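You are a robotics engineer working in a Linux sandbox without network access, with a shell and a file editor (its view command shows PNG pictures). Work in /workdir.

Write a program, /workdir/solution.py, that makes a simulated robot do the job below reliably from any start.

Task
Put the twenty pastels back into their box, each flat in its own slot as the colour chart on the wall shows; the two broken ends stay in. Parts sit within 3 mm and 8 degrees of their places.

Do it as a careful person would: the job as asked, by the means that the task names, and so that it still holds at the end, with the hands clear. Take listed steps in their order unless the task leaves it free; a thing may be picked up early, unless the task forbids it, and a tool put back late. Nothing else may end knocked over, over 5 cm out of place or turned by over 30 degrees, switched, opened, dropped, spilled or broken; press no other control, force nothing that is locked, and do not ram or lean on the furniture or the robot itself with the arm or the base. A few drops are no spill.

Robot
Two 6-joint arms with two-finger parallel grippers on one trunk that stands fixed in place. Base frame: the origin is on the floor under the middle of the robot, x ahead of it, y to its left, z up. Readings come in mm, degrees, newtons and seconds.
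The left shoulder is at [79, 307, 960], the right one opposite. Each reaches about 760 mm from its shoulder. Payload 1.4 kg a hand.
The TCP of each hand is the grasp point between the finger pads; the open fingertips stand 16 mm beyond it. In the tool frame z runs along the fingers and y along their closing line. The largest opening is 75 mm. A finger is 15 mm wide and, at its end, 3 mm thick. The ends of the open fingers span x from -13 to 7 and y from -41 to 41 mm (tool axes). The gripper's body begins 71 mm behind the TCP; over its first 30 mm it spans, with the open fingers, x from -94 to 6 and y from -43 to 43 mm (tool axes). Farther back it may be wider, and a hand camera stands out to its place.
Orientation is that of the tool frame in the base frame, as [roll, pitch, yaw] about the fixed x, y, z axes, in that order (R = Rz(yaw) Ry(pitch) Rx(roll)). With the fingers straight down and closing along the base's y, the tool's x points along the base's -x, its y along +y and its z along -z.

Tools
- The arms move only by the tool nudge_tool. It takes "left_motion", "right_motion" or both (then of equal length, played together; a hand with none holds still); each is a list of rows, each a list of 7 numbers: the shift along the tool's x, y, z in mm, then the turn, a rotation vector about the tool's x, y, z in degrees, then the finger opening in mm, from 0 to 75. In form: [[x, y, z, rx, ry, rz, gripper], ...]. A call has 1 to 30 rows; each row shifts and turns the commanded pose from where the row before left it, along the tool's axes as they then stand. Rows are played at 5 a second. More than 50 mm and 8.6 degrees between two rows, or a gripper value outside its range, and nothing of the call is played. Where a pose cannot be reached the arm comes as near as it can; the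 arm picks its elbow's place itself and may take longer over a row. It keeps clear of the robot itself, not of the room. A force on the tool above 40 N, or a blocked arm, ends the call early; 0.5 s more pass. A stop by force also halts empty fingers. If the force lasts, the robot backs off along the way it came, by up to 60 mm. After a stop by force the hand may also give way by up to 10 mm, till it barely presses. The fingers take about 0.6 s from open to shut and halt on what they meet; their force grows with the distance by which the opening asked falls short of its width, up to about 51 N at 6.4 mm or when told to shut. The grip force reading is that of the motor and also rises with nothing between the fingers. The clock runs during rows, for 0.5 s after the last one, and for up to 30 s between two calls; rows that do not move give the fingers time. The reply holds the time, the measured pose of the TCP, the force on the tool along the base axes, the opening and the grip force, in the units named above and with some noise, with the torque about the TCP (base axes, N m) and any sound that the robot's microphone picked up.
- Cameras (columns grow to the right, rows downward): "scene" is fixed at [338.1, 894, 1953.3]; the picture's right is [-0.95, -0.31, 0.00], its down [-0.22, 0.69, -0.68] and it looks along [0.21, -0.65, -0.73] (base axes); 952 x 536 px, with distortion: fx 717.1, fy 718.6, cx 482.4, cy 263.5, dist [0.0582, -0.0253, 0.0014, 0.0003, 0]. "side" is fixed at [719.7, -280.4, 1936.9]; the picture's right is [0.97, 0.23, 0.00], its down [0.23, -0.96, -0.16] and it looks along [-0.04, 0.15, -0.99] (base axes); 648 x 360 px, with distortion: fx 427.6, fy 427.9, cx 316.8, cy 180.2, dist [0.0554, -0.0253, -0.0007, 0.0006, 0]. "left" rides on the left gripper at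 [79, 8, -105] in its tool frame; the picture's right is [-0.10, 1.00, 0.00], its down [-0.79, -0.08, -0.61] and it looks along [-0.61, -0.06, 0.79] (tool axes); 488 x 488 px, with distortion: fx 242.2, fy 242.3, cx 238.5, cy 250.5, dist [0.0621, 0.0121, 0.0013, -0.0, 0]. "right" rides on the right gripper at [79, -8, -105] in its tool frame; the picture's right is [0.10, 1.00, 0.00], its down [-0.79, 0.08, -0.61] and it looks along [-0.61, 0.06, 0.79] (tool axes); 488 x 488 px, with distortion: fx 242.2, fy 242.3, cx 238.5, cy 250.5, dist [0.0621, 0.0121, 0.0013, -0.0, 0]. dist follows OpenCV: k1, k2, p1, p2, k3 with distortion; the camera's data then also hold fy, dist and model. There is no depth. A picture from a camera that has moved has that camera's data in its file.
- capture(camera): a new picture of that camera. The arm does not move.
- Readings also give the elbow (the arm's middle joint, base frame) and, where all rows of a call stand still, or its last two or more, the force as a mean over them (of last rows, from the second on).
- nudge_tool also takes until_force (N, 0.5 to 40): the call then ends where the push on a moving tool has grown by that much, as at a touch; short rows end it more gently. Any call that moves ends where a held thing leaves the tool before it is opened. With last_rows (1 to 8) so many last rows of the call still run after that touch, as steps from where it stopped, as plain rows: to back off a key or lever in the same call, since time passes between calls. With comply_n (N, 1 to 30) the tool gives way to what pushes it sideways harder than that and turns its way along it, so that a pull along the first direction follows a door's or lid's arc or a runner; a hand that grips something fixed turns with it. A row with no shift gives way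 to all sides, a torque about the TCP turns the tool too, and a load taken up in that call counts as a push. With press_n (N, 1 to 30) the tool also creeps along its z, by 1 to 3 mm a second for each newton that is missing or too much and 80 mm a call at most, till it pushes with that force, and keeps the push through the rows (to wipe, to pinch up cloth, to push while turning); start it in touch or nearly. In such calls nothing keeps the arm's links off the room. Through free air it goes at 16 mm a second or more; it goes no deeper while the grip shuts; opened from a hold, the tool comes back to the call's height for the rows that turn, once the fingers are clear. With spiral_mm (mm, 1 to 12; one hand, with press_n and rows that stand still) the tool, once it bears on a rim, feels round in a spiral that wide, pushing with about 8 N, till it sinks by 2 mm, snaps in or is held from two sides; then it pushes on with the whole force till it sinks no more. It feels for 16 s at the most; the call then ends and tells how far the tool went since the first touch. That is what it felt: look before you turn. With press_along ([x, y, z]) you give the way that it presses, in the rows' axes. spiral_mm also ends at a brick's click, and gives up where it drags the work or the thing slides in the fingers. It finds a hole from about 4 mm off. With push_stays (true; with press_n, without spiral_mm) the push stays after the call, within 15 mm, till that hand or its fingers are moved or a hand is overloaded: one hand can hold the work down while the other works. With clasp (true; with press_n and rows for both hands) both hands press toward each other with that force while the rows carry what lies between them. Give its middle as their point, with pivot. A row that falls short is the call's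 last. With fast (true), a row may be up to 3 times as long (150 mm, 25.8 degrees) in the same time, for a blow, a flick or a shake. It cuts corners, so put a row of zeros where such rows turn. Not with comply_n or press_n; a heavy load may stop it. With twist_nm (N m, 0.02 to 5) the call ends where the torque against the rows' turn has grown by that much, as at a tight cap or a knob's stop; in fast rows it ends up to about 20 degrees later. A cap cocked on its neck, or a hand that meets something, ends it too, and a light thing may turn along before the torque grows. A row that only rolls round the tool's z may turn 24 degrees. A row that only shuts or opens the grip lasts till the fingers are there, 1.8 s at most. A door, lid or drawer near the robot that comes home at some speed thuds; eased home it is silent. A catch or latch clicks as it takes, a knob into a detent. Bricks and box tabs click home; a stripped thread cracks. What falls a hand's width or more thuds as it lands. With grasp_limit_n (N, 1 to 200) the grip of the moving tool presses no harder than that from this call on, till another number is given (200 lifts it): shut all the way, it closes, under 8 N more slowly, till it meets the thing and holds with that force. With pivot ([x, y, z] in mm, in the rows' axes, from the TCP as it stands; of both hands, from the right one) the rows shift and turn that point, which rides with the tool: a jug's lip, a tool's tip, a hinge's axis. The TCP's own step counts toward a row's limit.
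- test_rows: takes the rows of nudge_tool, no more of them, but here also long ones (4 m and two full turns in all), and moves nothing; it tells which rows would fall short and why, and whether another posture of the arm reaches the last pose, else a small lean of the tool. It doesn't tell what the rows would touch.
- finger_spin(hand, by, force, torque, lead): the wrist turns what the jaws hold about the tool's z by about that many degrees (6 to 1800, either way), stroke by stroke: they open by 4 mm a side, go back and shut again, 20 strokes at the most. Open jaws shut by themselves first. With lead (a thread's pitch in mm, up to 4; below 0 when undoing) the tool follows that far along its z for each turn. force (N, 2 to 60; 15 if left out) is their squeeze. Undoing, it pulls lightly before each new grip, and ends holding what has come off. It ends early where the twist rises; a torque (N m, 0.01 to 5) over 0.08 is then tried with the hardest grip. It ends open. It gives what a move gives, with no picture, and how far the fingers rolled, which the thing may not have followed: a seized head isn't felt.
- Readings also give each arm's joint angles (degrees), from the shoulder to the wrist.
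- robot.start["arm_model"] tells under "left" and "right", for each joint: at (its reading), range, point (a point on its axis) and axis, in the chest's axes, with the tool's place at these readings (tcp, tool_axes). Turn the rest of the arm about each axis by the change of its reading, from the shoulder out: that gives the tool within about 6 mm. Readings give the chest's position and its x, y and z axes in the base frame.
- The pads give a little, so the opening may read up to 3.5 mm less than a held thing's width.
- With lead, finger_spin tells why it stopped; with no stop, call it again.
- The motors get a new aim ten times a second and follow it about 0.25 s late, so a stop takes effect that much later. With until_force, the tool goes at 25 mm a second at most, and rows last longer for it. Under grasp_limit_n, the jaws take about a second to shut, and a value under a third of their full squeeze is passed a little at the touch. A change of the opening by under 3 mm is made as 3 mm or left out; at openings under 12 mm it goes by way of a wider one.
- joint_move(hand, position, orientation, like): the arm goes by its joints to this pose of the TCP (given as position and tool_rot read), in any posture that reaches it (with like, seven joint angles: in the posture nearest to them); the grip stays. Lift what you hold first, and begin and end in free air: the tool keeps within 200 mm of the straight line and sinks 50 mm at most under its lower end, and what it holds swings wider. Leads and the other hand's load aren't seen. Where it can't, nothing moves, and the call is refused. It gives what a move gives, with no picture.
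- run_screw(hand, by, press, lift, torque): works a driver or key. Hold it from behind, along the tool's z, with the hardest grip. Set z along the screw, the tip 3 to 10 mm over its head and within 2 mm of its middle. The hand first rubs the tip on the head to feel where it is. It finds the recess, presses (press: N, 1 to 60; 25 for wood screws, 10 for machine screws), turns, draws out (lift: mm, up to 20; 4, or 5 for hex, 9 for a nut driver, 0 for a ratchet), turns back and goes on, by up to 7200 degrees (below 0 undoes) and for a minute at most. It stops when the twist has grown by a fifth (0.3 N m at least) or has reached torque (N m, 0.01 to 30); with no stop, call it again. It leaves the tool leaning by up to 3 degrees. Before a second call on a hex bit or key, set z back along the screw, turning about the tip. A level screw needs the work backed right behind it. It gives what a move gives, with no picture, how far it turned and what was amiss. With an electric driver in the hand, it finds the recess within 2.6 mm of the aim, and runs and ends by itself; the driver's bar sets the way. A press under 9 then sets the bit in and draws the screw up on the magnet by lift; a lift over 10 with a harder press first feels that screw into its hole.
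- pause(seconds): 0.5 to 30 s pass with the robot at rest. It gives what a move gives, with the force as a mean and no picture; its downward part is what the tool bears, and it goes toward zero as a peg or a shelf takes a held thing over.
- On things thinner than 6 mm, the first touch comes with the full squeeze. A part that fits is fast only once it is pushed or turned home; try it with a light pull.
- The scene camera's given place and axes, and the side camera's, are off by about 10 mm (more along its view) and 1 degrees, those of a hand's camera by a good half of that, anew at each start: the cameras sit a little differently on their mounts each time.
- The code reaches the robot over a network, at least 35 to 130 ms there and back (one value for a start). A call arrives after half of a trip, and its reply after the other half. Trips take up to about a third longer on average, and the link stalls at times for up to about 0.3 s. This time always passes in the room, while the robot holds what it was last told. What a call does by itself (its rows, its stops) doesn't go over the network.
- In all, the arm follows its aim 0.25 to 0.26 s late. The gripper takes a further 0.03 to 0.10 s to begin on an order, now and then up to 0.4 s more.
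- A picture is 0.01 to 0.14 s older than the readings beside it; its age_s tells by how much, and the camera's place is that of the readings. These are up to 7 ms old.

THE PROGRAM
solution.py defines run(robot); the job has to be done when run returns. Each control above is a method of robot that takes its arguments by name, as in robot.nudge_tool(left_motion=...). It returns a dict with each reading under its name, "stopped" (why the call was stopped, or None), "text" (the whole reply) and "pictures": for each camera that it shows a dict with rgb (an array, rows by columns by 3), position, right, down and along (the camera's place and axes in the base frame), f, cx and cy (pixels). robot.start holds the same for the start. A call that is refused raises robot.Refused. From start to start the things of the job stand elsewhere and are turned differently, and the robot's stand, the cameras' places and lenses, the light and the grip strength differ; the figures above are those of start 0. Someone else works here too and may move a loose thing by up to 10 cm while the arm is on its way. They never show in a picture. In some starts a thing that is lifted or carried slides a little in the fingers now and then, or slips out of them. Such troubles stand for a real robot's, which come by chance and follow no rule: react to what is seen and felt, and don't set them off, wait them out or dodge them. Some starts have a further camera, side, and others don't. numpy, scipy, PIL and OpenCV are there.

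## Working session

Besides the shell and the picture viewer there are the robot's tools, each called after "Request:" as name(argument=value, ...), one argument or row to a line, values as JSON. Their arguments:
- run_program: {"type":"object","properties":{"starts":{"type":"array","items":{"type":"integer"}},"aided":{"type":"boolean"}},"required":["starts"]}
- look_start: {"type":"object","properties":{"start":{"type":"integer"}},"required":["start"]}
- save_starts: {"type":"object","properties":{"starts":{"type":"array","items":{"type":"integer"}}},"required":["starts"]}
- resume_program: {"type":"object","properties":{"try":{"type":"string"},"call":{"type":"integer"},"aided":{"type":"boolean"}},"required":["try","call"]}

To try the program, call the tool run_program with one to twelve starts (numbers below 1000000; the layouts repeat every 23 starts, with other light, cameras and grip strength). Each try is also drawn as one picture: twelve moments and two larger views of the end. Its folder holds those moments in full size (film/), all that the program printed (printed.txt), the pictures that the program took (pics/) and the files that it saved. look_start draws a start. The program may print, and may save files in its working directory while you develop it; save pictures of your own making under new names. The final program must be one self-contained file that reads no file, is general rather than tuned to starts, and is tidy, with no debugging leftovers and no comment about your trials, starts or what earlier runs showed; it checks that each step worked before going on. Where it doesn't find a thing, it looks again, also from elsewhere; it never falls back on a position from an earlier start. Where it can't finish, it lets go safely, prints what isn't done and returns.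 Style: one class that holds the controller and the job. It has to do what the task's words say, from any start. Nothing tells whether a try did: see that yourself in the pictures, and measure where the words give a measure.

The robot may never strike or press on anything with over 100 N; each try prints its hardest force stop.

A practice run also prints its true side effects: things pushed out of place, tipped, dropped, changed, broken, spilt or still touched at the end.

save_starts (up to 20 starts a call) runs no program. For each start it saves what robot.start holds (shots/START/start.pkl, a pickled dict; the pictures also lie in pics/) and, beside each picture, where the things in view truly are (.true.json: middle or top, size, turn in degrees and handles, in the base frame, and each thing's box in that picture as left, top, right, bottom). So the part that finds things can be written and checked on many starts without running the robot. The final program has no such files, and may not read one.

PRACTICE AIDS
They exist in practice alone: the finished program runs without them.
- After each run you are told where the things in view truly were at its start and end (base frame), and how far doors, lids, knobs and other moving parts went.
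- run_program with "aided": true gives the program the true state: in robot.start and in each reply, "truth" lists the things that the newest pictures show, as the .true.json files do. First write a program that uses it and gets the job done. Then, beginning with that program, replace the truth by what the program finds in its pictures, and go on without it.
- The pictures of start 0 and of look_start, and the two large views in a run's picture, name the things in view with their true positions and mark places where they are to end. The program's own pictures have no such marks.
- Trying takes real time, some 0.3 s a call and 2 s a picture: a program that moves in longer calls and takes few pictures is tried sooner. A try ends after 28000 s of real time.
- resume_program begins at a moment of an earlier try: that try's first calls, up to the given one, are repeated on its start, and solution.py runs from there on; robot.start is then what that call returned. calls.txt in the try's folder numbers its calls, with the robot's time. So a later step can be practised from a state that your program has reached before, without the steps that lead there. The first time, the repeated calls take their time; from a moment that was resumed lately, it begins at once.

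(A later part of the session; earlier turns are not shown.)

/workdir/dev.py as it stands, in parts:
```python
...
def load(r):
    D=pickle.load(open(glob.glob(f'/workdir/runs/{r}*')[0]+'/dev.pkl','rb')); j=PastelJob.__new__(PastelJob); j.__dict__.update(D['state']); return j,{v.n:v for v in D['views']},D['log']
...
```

```bash
cd /workdir; cat > t92.py <<'E'
import re,sys,glob,numpy as np
for d in sorted(sum([glob.glob('runs/%s*'%a) for a in sys.argv[1:]],[])):
    if not glob.glob(d+'/printed.txt'): continue
    G=[]; 
    for l in open(d+'/printed.txt'):
        m=re.match(r'\[(\d+) \d+s\] grip (.*)',l)
        if m:
            a=[float(x) for x in m[2].split()]
            if len(a)==2 or a[0]<7.5: G.append(a[-2:])
    G=np.array(G); H=G[G[:,1]>27]; Lo=G[(G[:,1]>3)&(G[:,1]<=27)]
    print(d[5:],'high',len(H),'f',np.percentile(H[:,1],[0,25,50,75,100]).round(1),'w',dict(zip(*[x.tolist() for x in np.unique(H[:,0],return_counts=True)])),'low',len(Lo),sorted(set(Lo[:,1].round().astype(int).tolist())))
E
python3 t92.py 020 026; python3 - <<'E'
import pickle,glob
from dev import *
for run,ns in (('026_start124',range(270,274)),('026_start126',(128,129,130,463,464)),('026_start127',(411,412,413)),('026_start128',range(115,120))):
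    L=pickle.load(open(f'runs/{run}/dev.pkl','rb'))['log']
    for n,name,k,r in L:
        if n in ns:
            h='left' if 'left_motion' in k or k.get('hand')=='left' else 'right'
            print(run[-3:],n,[x[6] for x in k.get(h+'_motion',[])],r['time_s'],r[h+'_gripper_width'],r[h+'_gripper_force'],r.get('heard'),(r['stopped'] or '')[:30])
E
```

```text
020_start118 high 18 f [33.  33.5 33.8 34.2 39.4] w {9.0: 16, 12.5: 2} low 10 [14, 15, 16, 17]
020_start119 high 21 f [33.1 34.9 35.2 35.5 36.9] w {8.6: 1, 8.8: 1, 9.0: 17, 9.1: 1, 9.3: 1} low 7 [14, 16, 17, 26]
020_start120 high 20 f [31.9 33.5 33.9 34.2 35.1] w {8.9: 10, 9.1: 8, 12.7: 2} low 8 [13, 14, 15, 16, 17]
020_start121 high 8 f [30.3 30.7 31.  31.3 31.6] w {8.9: 3, 9.1: 5} low 15 [11, 12, 13, 14, 15, 17]
020_start122 high 20 f [30.9 31.6 32.4 32.9 34.6] w {8.8: 2, 9.0: 4, 9.1: 14} low 4 [14, 16, 20]
020_start123 high 20 f [32.8 33.3 33.7 34.4 35.8] w {8.8: 13, 9.0: 1, 9.2: 6} low 11 [12, 14, 15, 16, 17]
026_start124 high 73 f [29.4 33.  34.7 35.4 37. ] w {8.8: 45, 9.0: 6, 9.2: 22} low 2 [25, 26]
026_start125 high 11 f [30.6 32.  33.  33.7 34.2] w {8.9: 5, 9.2: 6} low 30 [15, 16, 17, 18, 19, 20, 21]
026_start126 high 11 f [35.8 37.2 37.6 37.7 37.9] w {8.8: 2, 9.0: 9} low 19 [16, 17, 18, 19, 20, 21, 22]
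026_start127 high 29 f [35.1 35.7 36.  36.4 37.9] w {9.0: 27, 9.2: 2} low 22 [17, 18, 19, 20, 22, 23]
026_start128 high 7 f [29.7 34.8 35.2 35.3 36.1] w {8.8: 6, 9.0: 1} low 25 [16, 17, 18, 19, 20]
124 270 [30.0, 30.0] 430.2 30.1 0.1 None 
124 271 [6.7] 431.3 8.8 34.1 None 
124 272 [13.8] 432.3 13.9 0.0 crash 
124 273 [6.7] 433.3 5.8 0.0 None 
126 128 [30.0, 30.0] 206.6 30.4 0.0 None 
126 129 [6.7] 208.2 5.4 0.1 crash stopped in row 1 (left hand): 
126 130 [] 209.1 5.4 0.0 None 
126 463 [30.0, 30.0] 768.1 30.8 0.1 None 
126 464 [6.7] 769.1 7.2 0.1 crash stopped in row 1 (left hand): 
127 411 [30.0, 30.0] 633.5 30.0 0.3 None 
127 412 [6.7] 634.6 2.8 0.0 crash 
127 413 [6.7, 6.7] 635.5 7.6 0.1 None stopped in row 1 (right hand):
128 115 [30.0, 30.0] 200.6 30.2 0.1 None 
128 116 [6.7] 201.6 8.8 35.2 None 
128 117 [6.7, 6.7] 202.7 8.8 35.2 None 
128 118 [13.8] 203.5 13.9 0.0 crash 
128 119 [6.7] 204.5 5.9 0.1 None 
```

```bash
cd /workdir; ls; wc -l p*.py consts.py; cat consts.py
```

```text
consts.py
dev.py
e1.py
e2.py
e3.py
exp_base.py
free.pkl
harness.py
kin.py
mk.py
old
p0_head.py
p1_arm.py
p2_calib.py
p3_pastel.py
p4_box.py
p5_move.py
p6_plan.py
p7_act.py
p8_job.py
past.pkl
pics
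pr.sh
runs
sfm.py
sfm17.pkl
shots
solution.py
start0
summ.py
t1.py
t10.py
t11.py
t12.py
t13.py
t14.py
t15.py
t16.py
t17.py
t18.py
t19.py
t2.py
t20.py
t21.py
t22.py
t23.py
t24.py
t25.py
t26.py
t27.py
t28.py
t29.py
t3.py
t30.py
t31.py
t32.py
t33.py
t34.py
t35.py
t36.py
t37.py
t38.py
t39.py
t4.py
t40.py
t41.py
t42.py
t43.py
t44.py
t45.py
t46.py
t47.py
t48.py
t49.py
t5.py
t50.py
t51.py
t52.py
t53.py
t54.py
t55.py
t56.py
t57.py
t6.py
t60.py
t61.py
t62.py
t63.py
t64.py
t65.py
t66.py
t67.py
t7.py
t70.py
t71.py
t72.py
t73.py
t74.py
t75.py
t76.py
t77.py
t78.py
t79.py
t8.py
t80.py
t81.py
t82.py
t83.py
t84.py
t85.py
t86.py
t87.py
t88.py
t89.py
t9.py
t90.py
t91.py
t92.py
v
x1.py
x10.py
x2.py
x3.py
x4.py
x5.py
x6.py
x7.py
x8.py
x9.py
   99 p0_head.py
  107 p1_arm.py
  163 p2_calib.py
  154 p3_pastel.py
  139 p4_box.py
  152 p5_move.py
  167 p6_plan.py
  280 p7_act.py
  123 p8_job.py
   68 consts.py
 1452 total
GAMMA = 2.2

# The hand. Its frame here is that of the TCP moved to the ends of the fingers.
TIP = 16.0
TIP_SPAN = 78.0                 # between the middles of the open fingertips
TIP_CORNER = (6.3, 0, -2.7)     # the place between the fingertips' corners that the hand's camera sees
FINGER = np.array([[(7, 0, 0), (-6, 0, 0), (7, 3, 0), (-6, 3, 0), (9, 0, -30), (8, 7, -30), (-27, 0, -30), (-27, 7, -30)],
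                   [(9, 0, -30), (8, 7, -30), (-27, 0, -30), (-27, 7, -30), (11, 0, -85), (6, 27, -66), (6, 27, -85),
                    (-55, 0, -66)]], float)

# The arm's errors: its foot's pose, joint offsets, sag, backlash and the camera's pose on the hand.
ERROR_SPREAD = np.r_[8, 8, 6, 1, 1, 1.5, 2, 2, 3, 3, 3, 0.5, 0.5, 0.4, [0.06] * 6, [0.4] * 3, [0.6] * 3]
ERROR_MEAN = np.r_[0, 0, 0, 0, -0.5, 0, [0] * 5, 0.5, 0, 0.5, 0.2, 0.06, 0, 0.05, 0.07, 0.07, [0] * 6]
VIEW_SPREAD = np.array([1.2, 1.2, 0.3, 0.25, 0.25, 0.6])

STRAIGHT_ELBOW = 28.0           # the elbow is kept bent beyond this reading
LAG = np.array([0.38, 1.2, 0.95, 0.95, 0.68, 0.62])     # degrees by which friction stops each joint short of its aim
STIFFNESS = np.array([1400, 1400, 1400, 175, 175, 175])     # N mm a degree
CARRY = 60.0                    # height of the fingertips on the way across the table
WOOD = np.array([0.39, 0.56])

# Poses for looking over the table, for the right arm: bearing, distance, height, yaw from the bearing, lean, roll.
SURVEY = [(-16, 400, 124, 100, -10, 0), (-16, 490, 124, 100, 0, 0), (32, 490, 124, 100, -10, 0),
          (32, 400, 124, 100, -10, 0), (24, 450, 124, 50, 0, 0), (22, 568, 106, 0, 30, 0),
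          (32, 450, 124, -100, -10, 0), (28, 460, 44, -70, 0, 12), (0, 400, 124, -100, -10, 0),
          (8, 400, 124, -50, -10, 0), (-8, 400, 124, -50, -10, 0), (14, 440, 44, 10, 0, 0)]
REST = (-30, 300, 175, 0, 0, 0)

# The box: x runs to its far end, y to its left.
BOX = np.array([101.9, 63.8])   # half of its length and of its width
RIM, FOAM, FLOOR, SLOT_WIDTH = 22.0, 15.7, 6.0, 10.8

EDGE_STEP = 0.25
BOX_SPREAD = np.array([8, 8, 1.2, 0.6, 0.6, 8])

SIDE, DIAGONAL = 10.0, 14.1
HUE_SCALE = np.diag([1 / 0.11, 1 / 0.2])
# The chart, column by column from the back: name, tones against the wood, length, and the slot's x, y and length.
CHART = [
    ('yellow', (-0.39, 0.32, 0.32), 54, 88.2, 30.5, 55.3),
    ('light green', (-1.48, -0.20, 0.05), 52, 68.6, 29.9, 54.8),
    ('teal', (-2.70, -0.60, -0.33), 50, 49.3, 29.9, 53.5),
    ('dark green', (-1.65, -0.61, -0.53), 53, 30.5, 28.9, 56.3),
    ('sky blue', (-2.29, -1.03, -0.25), 52, 10.8, 29.0, 55.0),
    ('royal blue', (-1.46, -1.43, -0.38), 51, -8.9, 28.6, 54.6),
    ('navy blue', (-0.84, -1.04, -0.52), 51, -28.8, 28.6, 55.2),
    ('umber', (-0.37, -0.54, -0.41), 51, -48.3, 29.1, 54.5),
    ('dark grey', (-0.52, -0.69, -0.59), 51, -67.6, 28.3, 54.9),
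    ('black', (-0.51, -0.69, -0.74), 41, -87.0, 27.7, 54.8),
    ('white', (-0.49, -0.60, 0.70), 34, 87.5, -21.8, 35.4),
    ('ochre', (-0.28, -0.14, 0.40), 34, 68.2, -23.6, 37.8),
    ('peach', (-0.29, -0.41, 0.60), 53, 48.9, -32.2, 54.5),
    ('light orange', (-0.06, 0.65, 0.13), 52, 29.4, -33.2, 53.7),
    ('dark orange', (0.24, 0.13, 0.09), 52, 9.4, -33.1, 53.8),
    ('red', (0.74, -0.53, -0.02), 52, -10.4, -33.0, 54.5),
    ('magenta', (0.49, -1.32, 0.19), 51, -29.9, -33.6, 52.5),
    ('violet', (-0.21, -1.45, -0.01), 51, -49.0, -33.9, 52.2),
    ('sienna', (0.12, -0.29, -0.11), 49, -69.1, -33.8, 51.8),
    ('dark brown', (-0.08, -0.50, -0.34), 49, -88.9, -33.6, 52.1),
]

BITE = 4.3                      # how far a held pastel stands out below the fingertips
SQUEEZE = 3.3                   # the fingers are asked to shut this much beyond a pastel's width; much more crushes it
GENTLE = 27.0                   # a grip that reads more newtons than this is made anew
LEANS = (0, 8, -8, 15, -15, 22, 28)
DROP = 9.0                      # a pastel enters its slot with its outer end this much lower,
BACK = 6.5                      # and this far from the slot's end
BEHIND = 16.0                   # the fingers that shove it home start this far from the slot's other end
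```

```bash
cd /workdir; cat p0_head.py p1_arm.py p5_move.py
```

```text
"""Put twenty pastels back into their box, each into the slot that the colour chart gives it."""
from itertools import product
from types import SimpleNamespace as Record

import cv2
import numpy as np
from scipy.ndimage import distance_transform_edt, gaussian_filter1d, map_coordinates, maximum_filter1d
from scipy.optimize import linear_sum_assignment
from scipy.spatial.transform import Rotation

HANDS = ('left', 'right')
JOINTS = [0, 1, 3, 4, 5, 6]     # the readings that belong to real joints
TABLE = 760.0                   # the calibration makes this the height of the table top
DOWN = np.diag([-1.0, 1.0, -1.0])


def turn(vector):
    return cv2.Rodrigues(np.asarray(vector, float))[0]


def turn_of(matrix):
    return Rotation.from_matrix(matrix).as_rotvec()


def frame(rotation=np.eye(3), position=(0, 0, 0)):
    result = np.eye(4)
    result[:3, :3], result[:3, 3] = rotation, position
    return result


def twist(values):
    """Frame from a shift in mm and a rotation vector in degrees."""
    return frame(turn(np.radians(values[3:])), values[:3])


def flat(x, y, yaw, z=TABLE):
    return twist([x, y, z, 0, 0, yaw])


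def raised(pose, rise):
    return frame(position=(0, 0, rise)) @ pose


def height_of(pose):
    return pose[2, 3] - TABLE


def yaw_of(pose):
    return np.degrees(np.arctan2(pose[1, 0], pose[0, 0]))


def flattened(pose):
    return flat(*pose[:2, 3], yaw_of(pose))


def apply(pose, points):
    return np.asarray(points, float) @ pose[:3, :3].T + pose[:3, 3]


def apart(a, b):
    return np.hypot(*(a[:2, 3] - b[:2, 3]))


def inverse(pose):
    return frame(pose[:3, :3].T, -pose[:3, :3].T @ pose[:3, 3])


def tool_pose(position, yaw, lean=0.0, roll=0.0):
    """Fingers down; at yaw 0 the camera is on the robot's side and a lean points the fingers away from it."""
    return frame(Rotation.from_euler('ZYX', [yaw, -lean, roll], degrees=True).as_matrix() @ DOWN, position)


def fit(residuals, x, scale, rounds, steps=1e-3):
    """Gauss-Newton; residuals(x) gives the data's misfit, weighted against outliers, and the priors' misfit."""
    x = np.array(x, float)
    for width in np.broadcast_to(scale, rounds):
        data, prior = residuals(x)
        now = np.r_[data, prior]
        slope = np.array([(np.concatenate(residuals(x + step)) - now) / steps for step in steps * np.eye(len(x))])
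        weight = np.r_[1 / (1 + (data / width) ** 2), np.ones(len(prior))]
        x -= np.linalg.solve((slope * weight) @ slope.T, (slope * weight) @ now)
    return x


class Mishap(Exception):
    """A step didn't work out."""


class PastelJob:
    def __init__(self, robot):
        self.robot = robot
        self.arms = [self.make_arm(hand) for hand in HANDS]
        self.pastels = [Record(index=k, name=name, colour=np.array(colour), length=length, worn=name == 'black',
                               size=min(slot_length - 1.4, length + 5), slot=np.array([x, y]), slot_length=slot_length,
                               pose=None, last=None, misses=[], entered=False, home=False, tries=0, fumbles=0)
                        for k, (name, colour, length, x, y, slot_length) in enumerate(CHART)]
        self.home = self.box = self.work = self.grid = self.room = None
        self.busy, self.box_lost = self.arms[0], False

    # ------------------------------------------------------------------ kinematics

    def make_arm(self, hand):
        start = self.robot.start
        model = start['arm_model'][hand]
        axes, origin = np.array(start['chest axes']).T, np.array(start['chest position'])
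        axis = np.array(model['axis'])[JOINTS] @ axes.T
        arm = Record(hand=hand, side=1 if hand == 'left' else -1, at=np.array(model['at'])[JOINTS],
                     limits=np.array(model['range'], float)[JOINTS],
                     point=np.array(model['point'])[JOINTS] @ axes.T + origin,
                     axis=axis / np.linalg.norm(axis, axis=1)[:, None],
                     tool=frame(Rotation.from_matrix(axes @ np.array(model['tool_axes']).T).as_matrix(),
                                axes @ np.array(model['tcp']) + origin),
                     errors=ERROR_MEAN, opening=75.0)
        picture = start['pictures'][hand]
        arm.mount = inverse(self.read_pose(arm, start)) @ self.picture_pose(picture)
        arm.eye = frame(position=(0, 0, -TIP)) @ arm.mount
        arm.focal = np.array([picture['f'], picture.get('fy', picture['f'])])
        arm.centre = np.array([picture['cx'], picture['cy']])
        arm.size = picture['rgb'].shape[:2]
        arm.dist = np.array(picture.get('dist', np.zeros(5)), float)
        arm.q = arm.aim = self.read_joints(arm, start)
        arm.slack, arm.lag, arm.wood, arm.held, arm.offsets = np.zeros(6), LAG, WOOD, None, []
        tool, points, axes = self.chain(arm, np.array([0, 0, 90, 90, 90, 0]))
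        wrist = np.r_[points[5, :2], points[4, 2]]
        arm.wrist = apply(inverse(tool), wrist)
        arm.links = np.diff([*points[:4], wrist], axis=0)[:, [0, 2]]
        arm.signs = np.sign([axes[0, 2], 1, 1, 1, axes[4, 0], axes[5, 2]])
        return arm

    @staticmethod
    def read_pose(arm, reply):
        return frame(Rotation.from_euler('xyz', reply[arm.hand + '_tool_rot'], degrees=True).as_matrix(),
                     reply[arm.hand + '_position'])

    @staticmethod
    def picture_pose(picture):
        axes = np.array([picture[name] for name in ('right', 'down', 'along')]).T
        return frame(Rotation.from_matrix(axes).as_matrix(), picture['position'])

    def read_joints(self, arm, reply):
        return self.refine_joints(arm, np.array(reply[arm.hand + '_joint angles'])[JOINTS], self.read_pose(arm, reply))

    def refine_joints(self, arm, coarse, pose):
        """Joint angles made to agree with a pose reading, which has finer steps."""
        end, points, axes = self.chain(arm, coarse)
        slope = self.jacobian(end, points, axes)
        return coarse + np.linalg.solve(slope.T @ slope + 0.05 * np.eye(6), slope.T @ self.gap(end, pose))

    @staticmethod
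    def chain(arm, q):
        """The tool's pose as the motors read it, with a point on each joint's axis and that axis."""
        rotation, shift, points, axes = np.eye(3), np.zeros(3), [], []
        for point, axis, angle in zip(arm.point, arm.axis, np.radians(q - arm.at)):
            points.append(rotation @ point + shift)
            axes.append(rotation @ axis)
            rotation = rotation @ turn(axis * angle)
            shift = points[-1] - rotation @ point
        return frame(rotation, shift) @ arm.tool, np.array(points), np.array(axes)

    @staticmethod
    def jacobian(end, points, axes):
        return np.radians(np.vstack([np.cross(axes, end[:3, 3] - points).T, 200 * axes.T]))

    @staticmethod
    def gap(pose, goal):
        return np.r_[goal[:3, 3] - pose[:3, 3], 200 * turn_of(goal[:3, :3] @ pose[:3, :3].T)]

    def tip_pose(self, arm, q, slack=np.zeros(6), errors=None):
        """Where the point between the fingertips truly is: the readings corrected for offsets, sag and backlash."""
        base, offsets, sag, backlash, _ = np.split(arm.errors if errors is None else errors, [6, 11, 14, 20])
        shoulder, elbow, wrist = np.sin(np.radians(np.cumsum(q[1:4])))
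        load = np.array([0.55 * shoulder + 0.35 * elbow + 0.1 * wrist, 0.75 * elbow + 0.25 * wrist, wrist])
        true = q + np.r_[0, offsets] + np.r_[0, sag * load, 0, 0] + backlash * slack
        foot = frame(position=arm.point[0])
        return foot @ twist(base) @ inverse(foot) @ self.chain(arm, true)[0] @ frame(position=(0, 0, TIP))

    def camera_pose(self, arm, q, slack=np.zeros(6), errors=None):
        errors = arm.errors if errors is None else errors
        return self.tip_pose(arm, q, slack, errors) @ twist(errors[20:]) @ arm.eye

    @staticmethod
    def ideal_joints(arm, tool):
        """Joint angles for a pose of the TCP, elbow up, or those that stretch the arm toward it."""
        x, y, z = apply(tool, arm.wrist) - arm.point[0]
        bearing = np.arctan2(y, x)
        pitch, roll, spin = Rotation.from_matrix(turn((0, 0, -bearing)) @ tool[:3, :3] @ DOWN).as_euler('YXZ')
        shoulder, upper, fore, hand = arm.links
        reach = np.array([np.hypot(x, y), z]) - shoulder - hand[1] * np.array([np.sin(pitch), np.cos(pitch)])
        a, b, c = np.linalg.norm([upper, fore, reach], axis=1)
        bend = np.arccos(np.clip((c * c - a * a - b * b) / (2 * a * b), -1, 1))
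        first = np.arctan2(*reach) - np.arctan2(b * np.sin(bend), a + b * np.cos(bend))
        second = bend - np.arctan2(*fore)
        return np.degrees([bearing, first, second, pitch - first - second, roll, spin]) * arm.signs + (0, 0, 90, 90, 90, 0)

    def nearest_joints(self, arm, tip, slack=np.zeros(6)):
        tool = tip @ frame(position=(0, 0, -TIP))
        for _ in range(3):
            q = self.ideal_joints(arm, tool)
            tool = self.chain(arm, q)[0] @ inverse(self.tip_pose(arm, q, slack)) @ tip
        return self.ideal_joints(arm, tool)

    def ease(self, arm, tip):
        """How many degrees the joints have to spare at this pose of the fingertips; below zero it is out of reach."""
        q = self.nearest_joints(arm, tip)
        return min(*(q - arm.limits[:, 0] - 3), *(arm.limits[:, 1] - 3 - q), (q[2] - STRAIGHT_ELBOW) / 2)

    # ------------------------------------------------------------------ moving

    def note(self, arm, reply):
        """Take over what a move's reply says about this arm."""
        arm.q = self.read_joints(arm, reply)
        arm.slack = np.where(np.abs(arm.q - arm.aim) > 0.15, np.tanh((arm.q - arm.aim) / 0.3), arm.slack)
        arm.width, arm.grip = reply[arm.hand + '_gripper_width'], reply[arm.hand + '_gripper_force']
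        arm.tip = self.tip_pose(arm, arm.q, arm.slack)

    def jump(self, arm, q):
        """Go by the joints; afterwards the robot's aim is known for certain."""
        arm.aim, pose = q, self.chain(arm, q)[0]
        self.note(arm, self.robot.joint_move(hand=arm.hand, position=pose[:3, 3].tolist(), like=np.insert(q, 2, 0).tolist(),
                                             orientation=Rotation.from_matrix(pose[:3, :3]).as_euler('xyz', True).tolist()))

    def play(self, arm, aims, opening=None, **options):
        """Send joint aims as rows. If the robot breaks off, the hand is raised and Mishap tells of it."""
        rows, openings = [], np.broadcast_to(arm.opening if opening is None else opening, len(aims)).astype(float).tolist()
        for aim, arm.opening in zip(np.clip(aims, arm.limits[:, 0] + 0.7, arm.limits[:, 1] - 0.7), openings):
            step = inverse(self.chain(arm, arm.aim)[0]) @ self.chain(arm, aim)[0]
            shift, spin = step[:3, 3], turn_of(step[:3, :3])
            count = int(max(np.linalg.norm(shift) / 48, np.degrees(np.linalg.norm(spin)) / 8.4)) + 1
            rows += [[*np.round(np.r_[shift @ turn(spin * k / count), np.degrees(spin)] / count, 4).tolist(), arm.opening]
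                     for k in range(count)]
            arm.aim = aim
        for first in range(0, len(rows), 30):
            reply = self.robot.nudge_tool(**{arm.hand + '_motion': rows[first:first + 30]}, **options)
            self.note(arm, reply)
            trouble = reply['stopped'] or next((name for name in reply if 'out of reach' in name), None)
            if trouble:
                arm.lost = arm.tip[:3, 3]
                self.jump(arm, self.nearest_joints(arm, raised(arm.tip, max(CARRY - height_of(arm.tip), 0))))
                raise Mishap(f'the {arm.hand} arm was stopped: {trouble}')

    def way(self, arm, start, goal, pace=5.0):
        """Aims from one set of joint angles to another, with the fingertips' height changing evenly."""
        count = int((np.abs(goal - start) / (0.8, 1, 1, 1.2, 1.2, 1.6)).max() / pace) + 1
        low, high = (self.tip_pose(arm, q)[2, 3] for q in (start, goal))
        aims = []
        for part in np.arange(1, count) / count:
            tip = self.tip_pose(arm, start + part * (goal - start))
            aims.append(self.nearest_joints(arm, raised(tip, low + part * (high - low) - tip[2, 3])))
        return aims + [goal]

    def route(self, arm, goal):
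        """Aims that take the hand up to the carrying height, across, and down to these joint angles."""
        stops = [arm.aim]
        for q in (arm.aim, goal):
            tip = self.tip_pose(arm, q)
            if height_of(tip) < CARRY - 5:
                stops.append(self.nearest_joints(arm, raised(tip, CARRY - height_of(tip))))
        stops.append(goal)
        return [aim for a, b in zip(stops, stops[1:]) for aim in self.way(arm, a, b)]

    def travel(self, arm, tip, opening=None):
        q = self.nearest_joints(arm, tip)
        aims = self.route(arm, q)
        self.play(arm, aims[:-1] + [q + arm.lag * np.sign(q - ([arm.aim] + aims)[-2])], opening)
        self.jump(arm, arm.aim)

    def settle(self, arm, tip, free=True):
        """Go the last bit to a pose: each joint takes a run-up and is aimed beyond its goal by what friction keeps back."""
        change = self.nearest_joints(arm, tip) - arm.q
        short = np.abs(change) < 1
        way = np.sign(np.where(short, 0.05 - self.jacobian(*self.chain(arm, arm.q))[2], change))
        q = self.nearest_joints(arm, tip, -0.8 * way)
        start = np.where(short, q - way, arm.q)
        back = [start - way * arm.lag * short] * 2
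        parts = np.minimum(np.linspace(0, 1, 6)[:, None] * (2.5, 1, 1, 1, 2.5, 2.5), 1)
        self.play(arm, back + list(start + parts * (q - start) + way * arm.lag) + [q + way * arm.lag])
        if free:
            arm.lag = np.clip(arm.lag + 0.2 * np.clip((q - arm.q) * way, -0.6, 0.6), 0.5 * LAG, 1.7 * LAG)

    def push(self, arm, tips, force=0.0):
        """Lead the hand through these poses, with the joints' friction made up for; at the last it presses down."""
        aims, last, way = [], arm.q, np.zeros(6)
        for tip in tips:
            q = self.nearest_joints(arm, tip, arm.slack)
            way, last = np.clip(way + (q - last) / 0.2, -1, 1), q
            aims.append(q + arm.lag * way)
        end, points, axes = self.chain(arm, last)
        down = -self.jacobian(end @ frame(position=(0, 0, TIP)), points, axes)[2]
        self.play(arm, aims + [aims[-1] + part * np.degrees(force * down) / STIFFNESS for part in (0.5, 1)])

    def rise(self, arm, height, opening=None):
        q = self.nearest_joints(arm, raised(arm.tip, height - height_of(arm.tip)))
        lag = arm.lag * np.clip((q - arm.q) / 0.5, -1, 1)
        self.play(arm, [aim + lag for aim in self.way(arm, arm.q, q, 1.5) + [q]], opening)

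    def fingers(self, arm, *openings):
        """Let the arm rest where it is, and then move the fingers through these openings."""
        if np.abs(arm.aim - arm.q).max() > 0.15:
            self.play(arm, [arm.q] * 2)
        self.play(arm, [arm.aim] * len(openings), openings)

    @staticmethod
    def around(arm, bearing, distance, height, yaw, lean, roll):
        """A pose given from the arm's foot, mirrored for the left arm."""
        angle = np.radians(-arm.side * bearing)
        place = arm.point[0, :2] + distance * np.array([np.cos(angle), np.sin(angle)])
        return tool_pose((*place, TABLE + height), -arm.side * (bearing + yaw), lean, -arm.side * roll)

    def look(self, arm):
        picture = self.robot.capture(camera=arm.hand)['pictures'][arm.hand]
        q = self.refine_joints(arm, arm.q, self.picture_pose(picture) @ inverse(arm.mount))
        arm.q, arm.tip = q, self.tip_pose(arm, q, arm.slack)
        return Record(arm=arm, q=q, slack=arm.slack, rgb=np.asarray(picture['rgb']), tones=None, tip=arm.tip,
                      pose=self.camera_pose(arm, q, arm.slack), clear=self.clear_mask(arm, arm.width))

    def use(self, arm):
        """Get the other arm out of this one's way."""
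        self.busy = arm
        for other in self.arms:
            if other is not arm and apart(other.tip, self.around(other, *REST)) > 40:
                self.travel(other, self.around(other, *REST))

    def sweep(self, arm):
        self.use(arm)
        views = []
        for pose in SURVEY:
            self.travel(arm, self.around(arm, *pose), 75)
            views.append(self.look(arm))
        return views

    def survey(self):
        """Look over the table with both hands, and calibrate the arms and their cameras from the pictures."""
        views = []
        for arm in self.arms:
            self.jump(arm, self.nearest_joints(arm, self.around(arm, *REST)))
        for arm in self.arms:
            own = self.sweep(arm)
            self.find_fingers(arm, own)
            for view in own:
                view.pose, view.clear = self.camera_pose(arm, view.q, view.slack), self.clear_mask(arm, 75)
            arm.wood = np.median([self.wood_tone(view)[:2] for view in own], 0)
            views += own
        views = self.calibrate(views)
        for arm in self.arms:
            arm.tip = self.tip_pose(arm, arm.q, arm.slack)
        return views

    def watch(self, place, yaw=0):
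        """A picture of this place of the table from the nearer arm, with the hand turned by that angle."""
        arm = min(self.arms, key=lambda arm: np.hypot(*(place[:2] - arm.point[0, :2])))
        x, y = place[:2] - arm.point[0, :2]
        bearing, distance = -arm.side * np.degrees(np.arctan2(y, x)), np.hypot(x, y)
        poses = [self.around(arm, bearing, max(distance - short, 300), 105, yaw, lean, 0)
                 for short in range(0, 600, 25) for lean in ((0, 10, 20, 30) if yaw == 0 else (0,))]
        self.use(arm)
        self.travel(arm, next((pose for pose in poses if self.ease(arm, pose) > 1), poses[-1]), 75)
        return self.look(arm)
```

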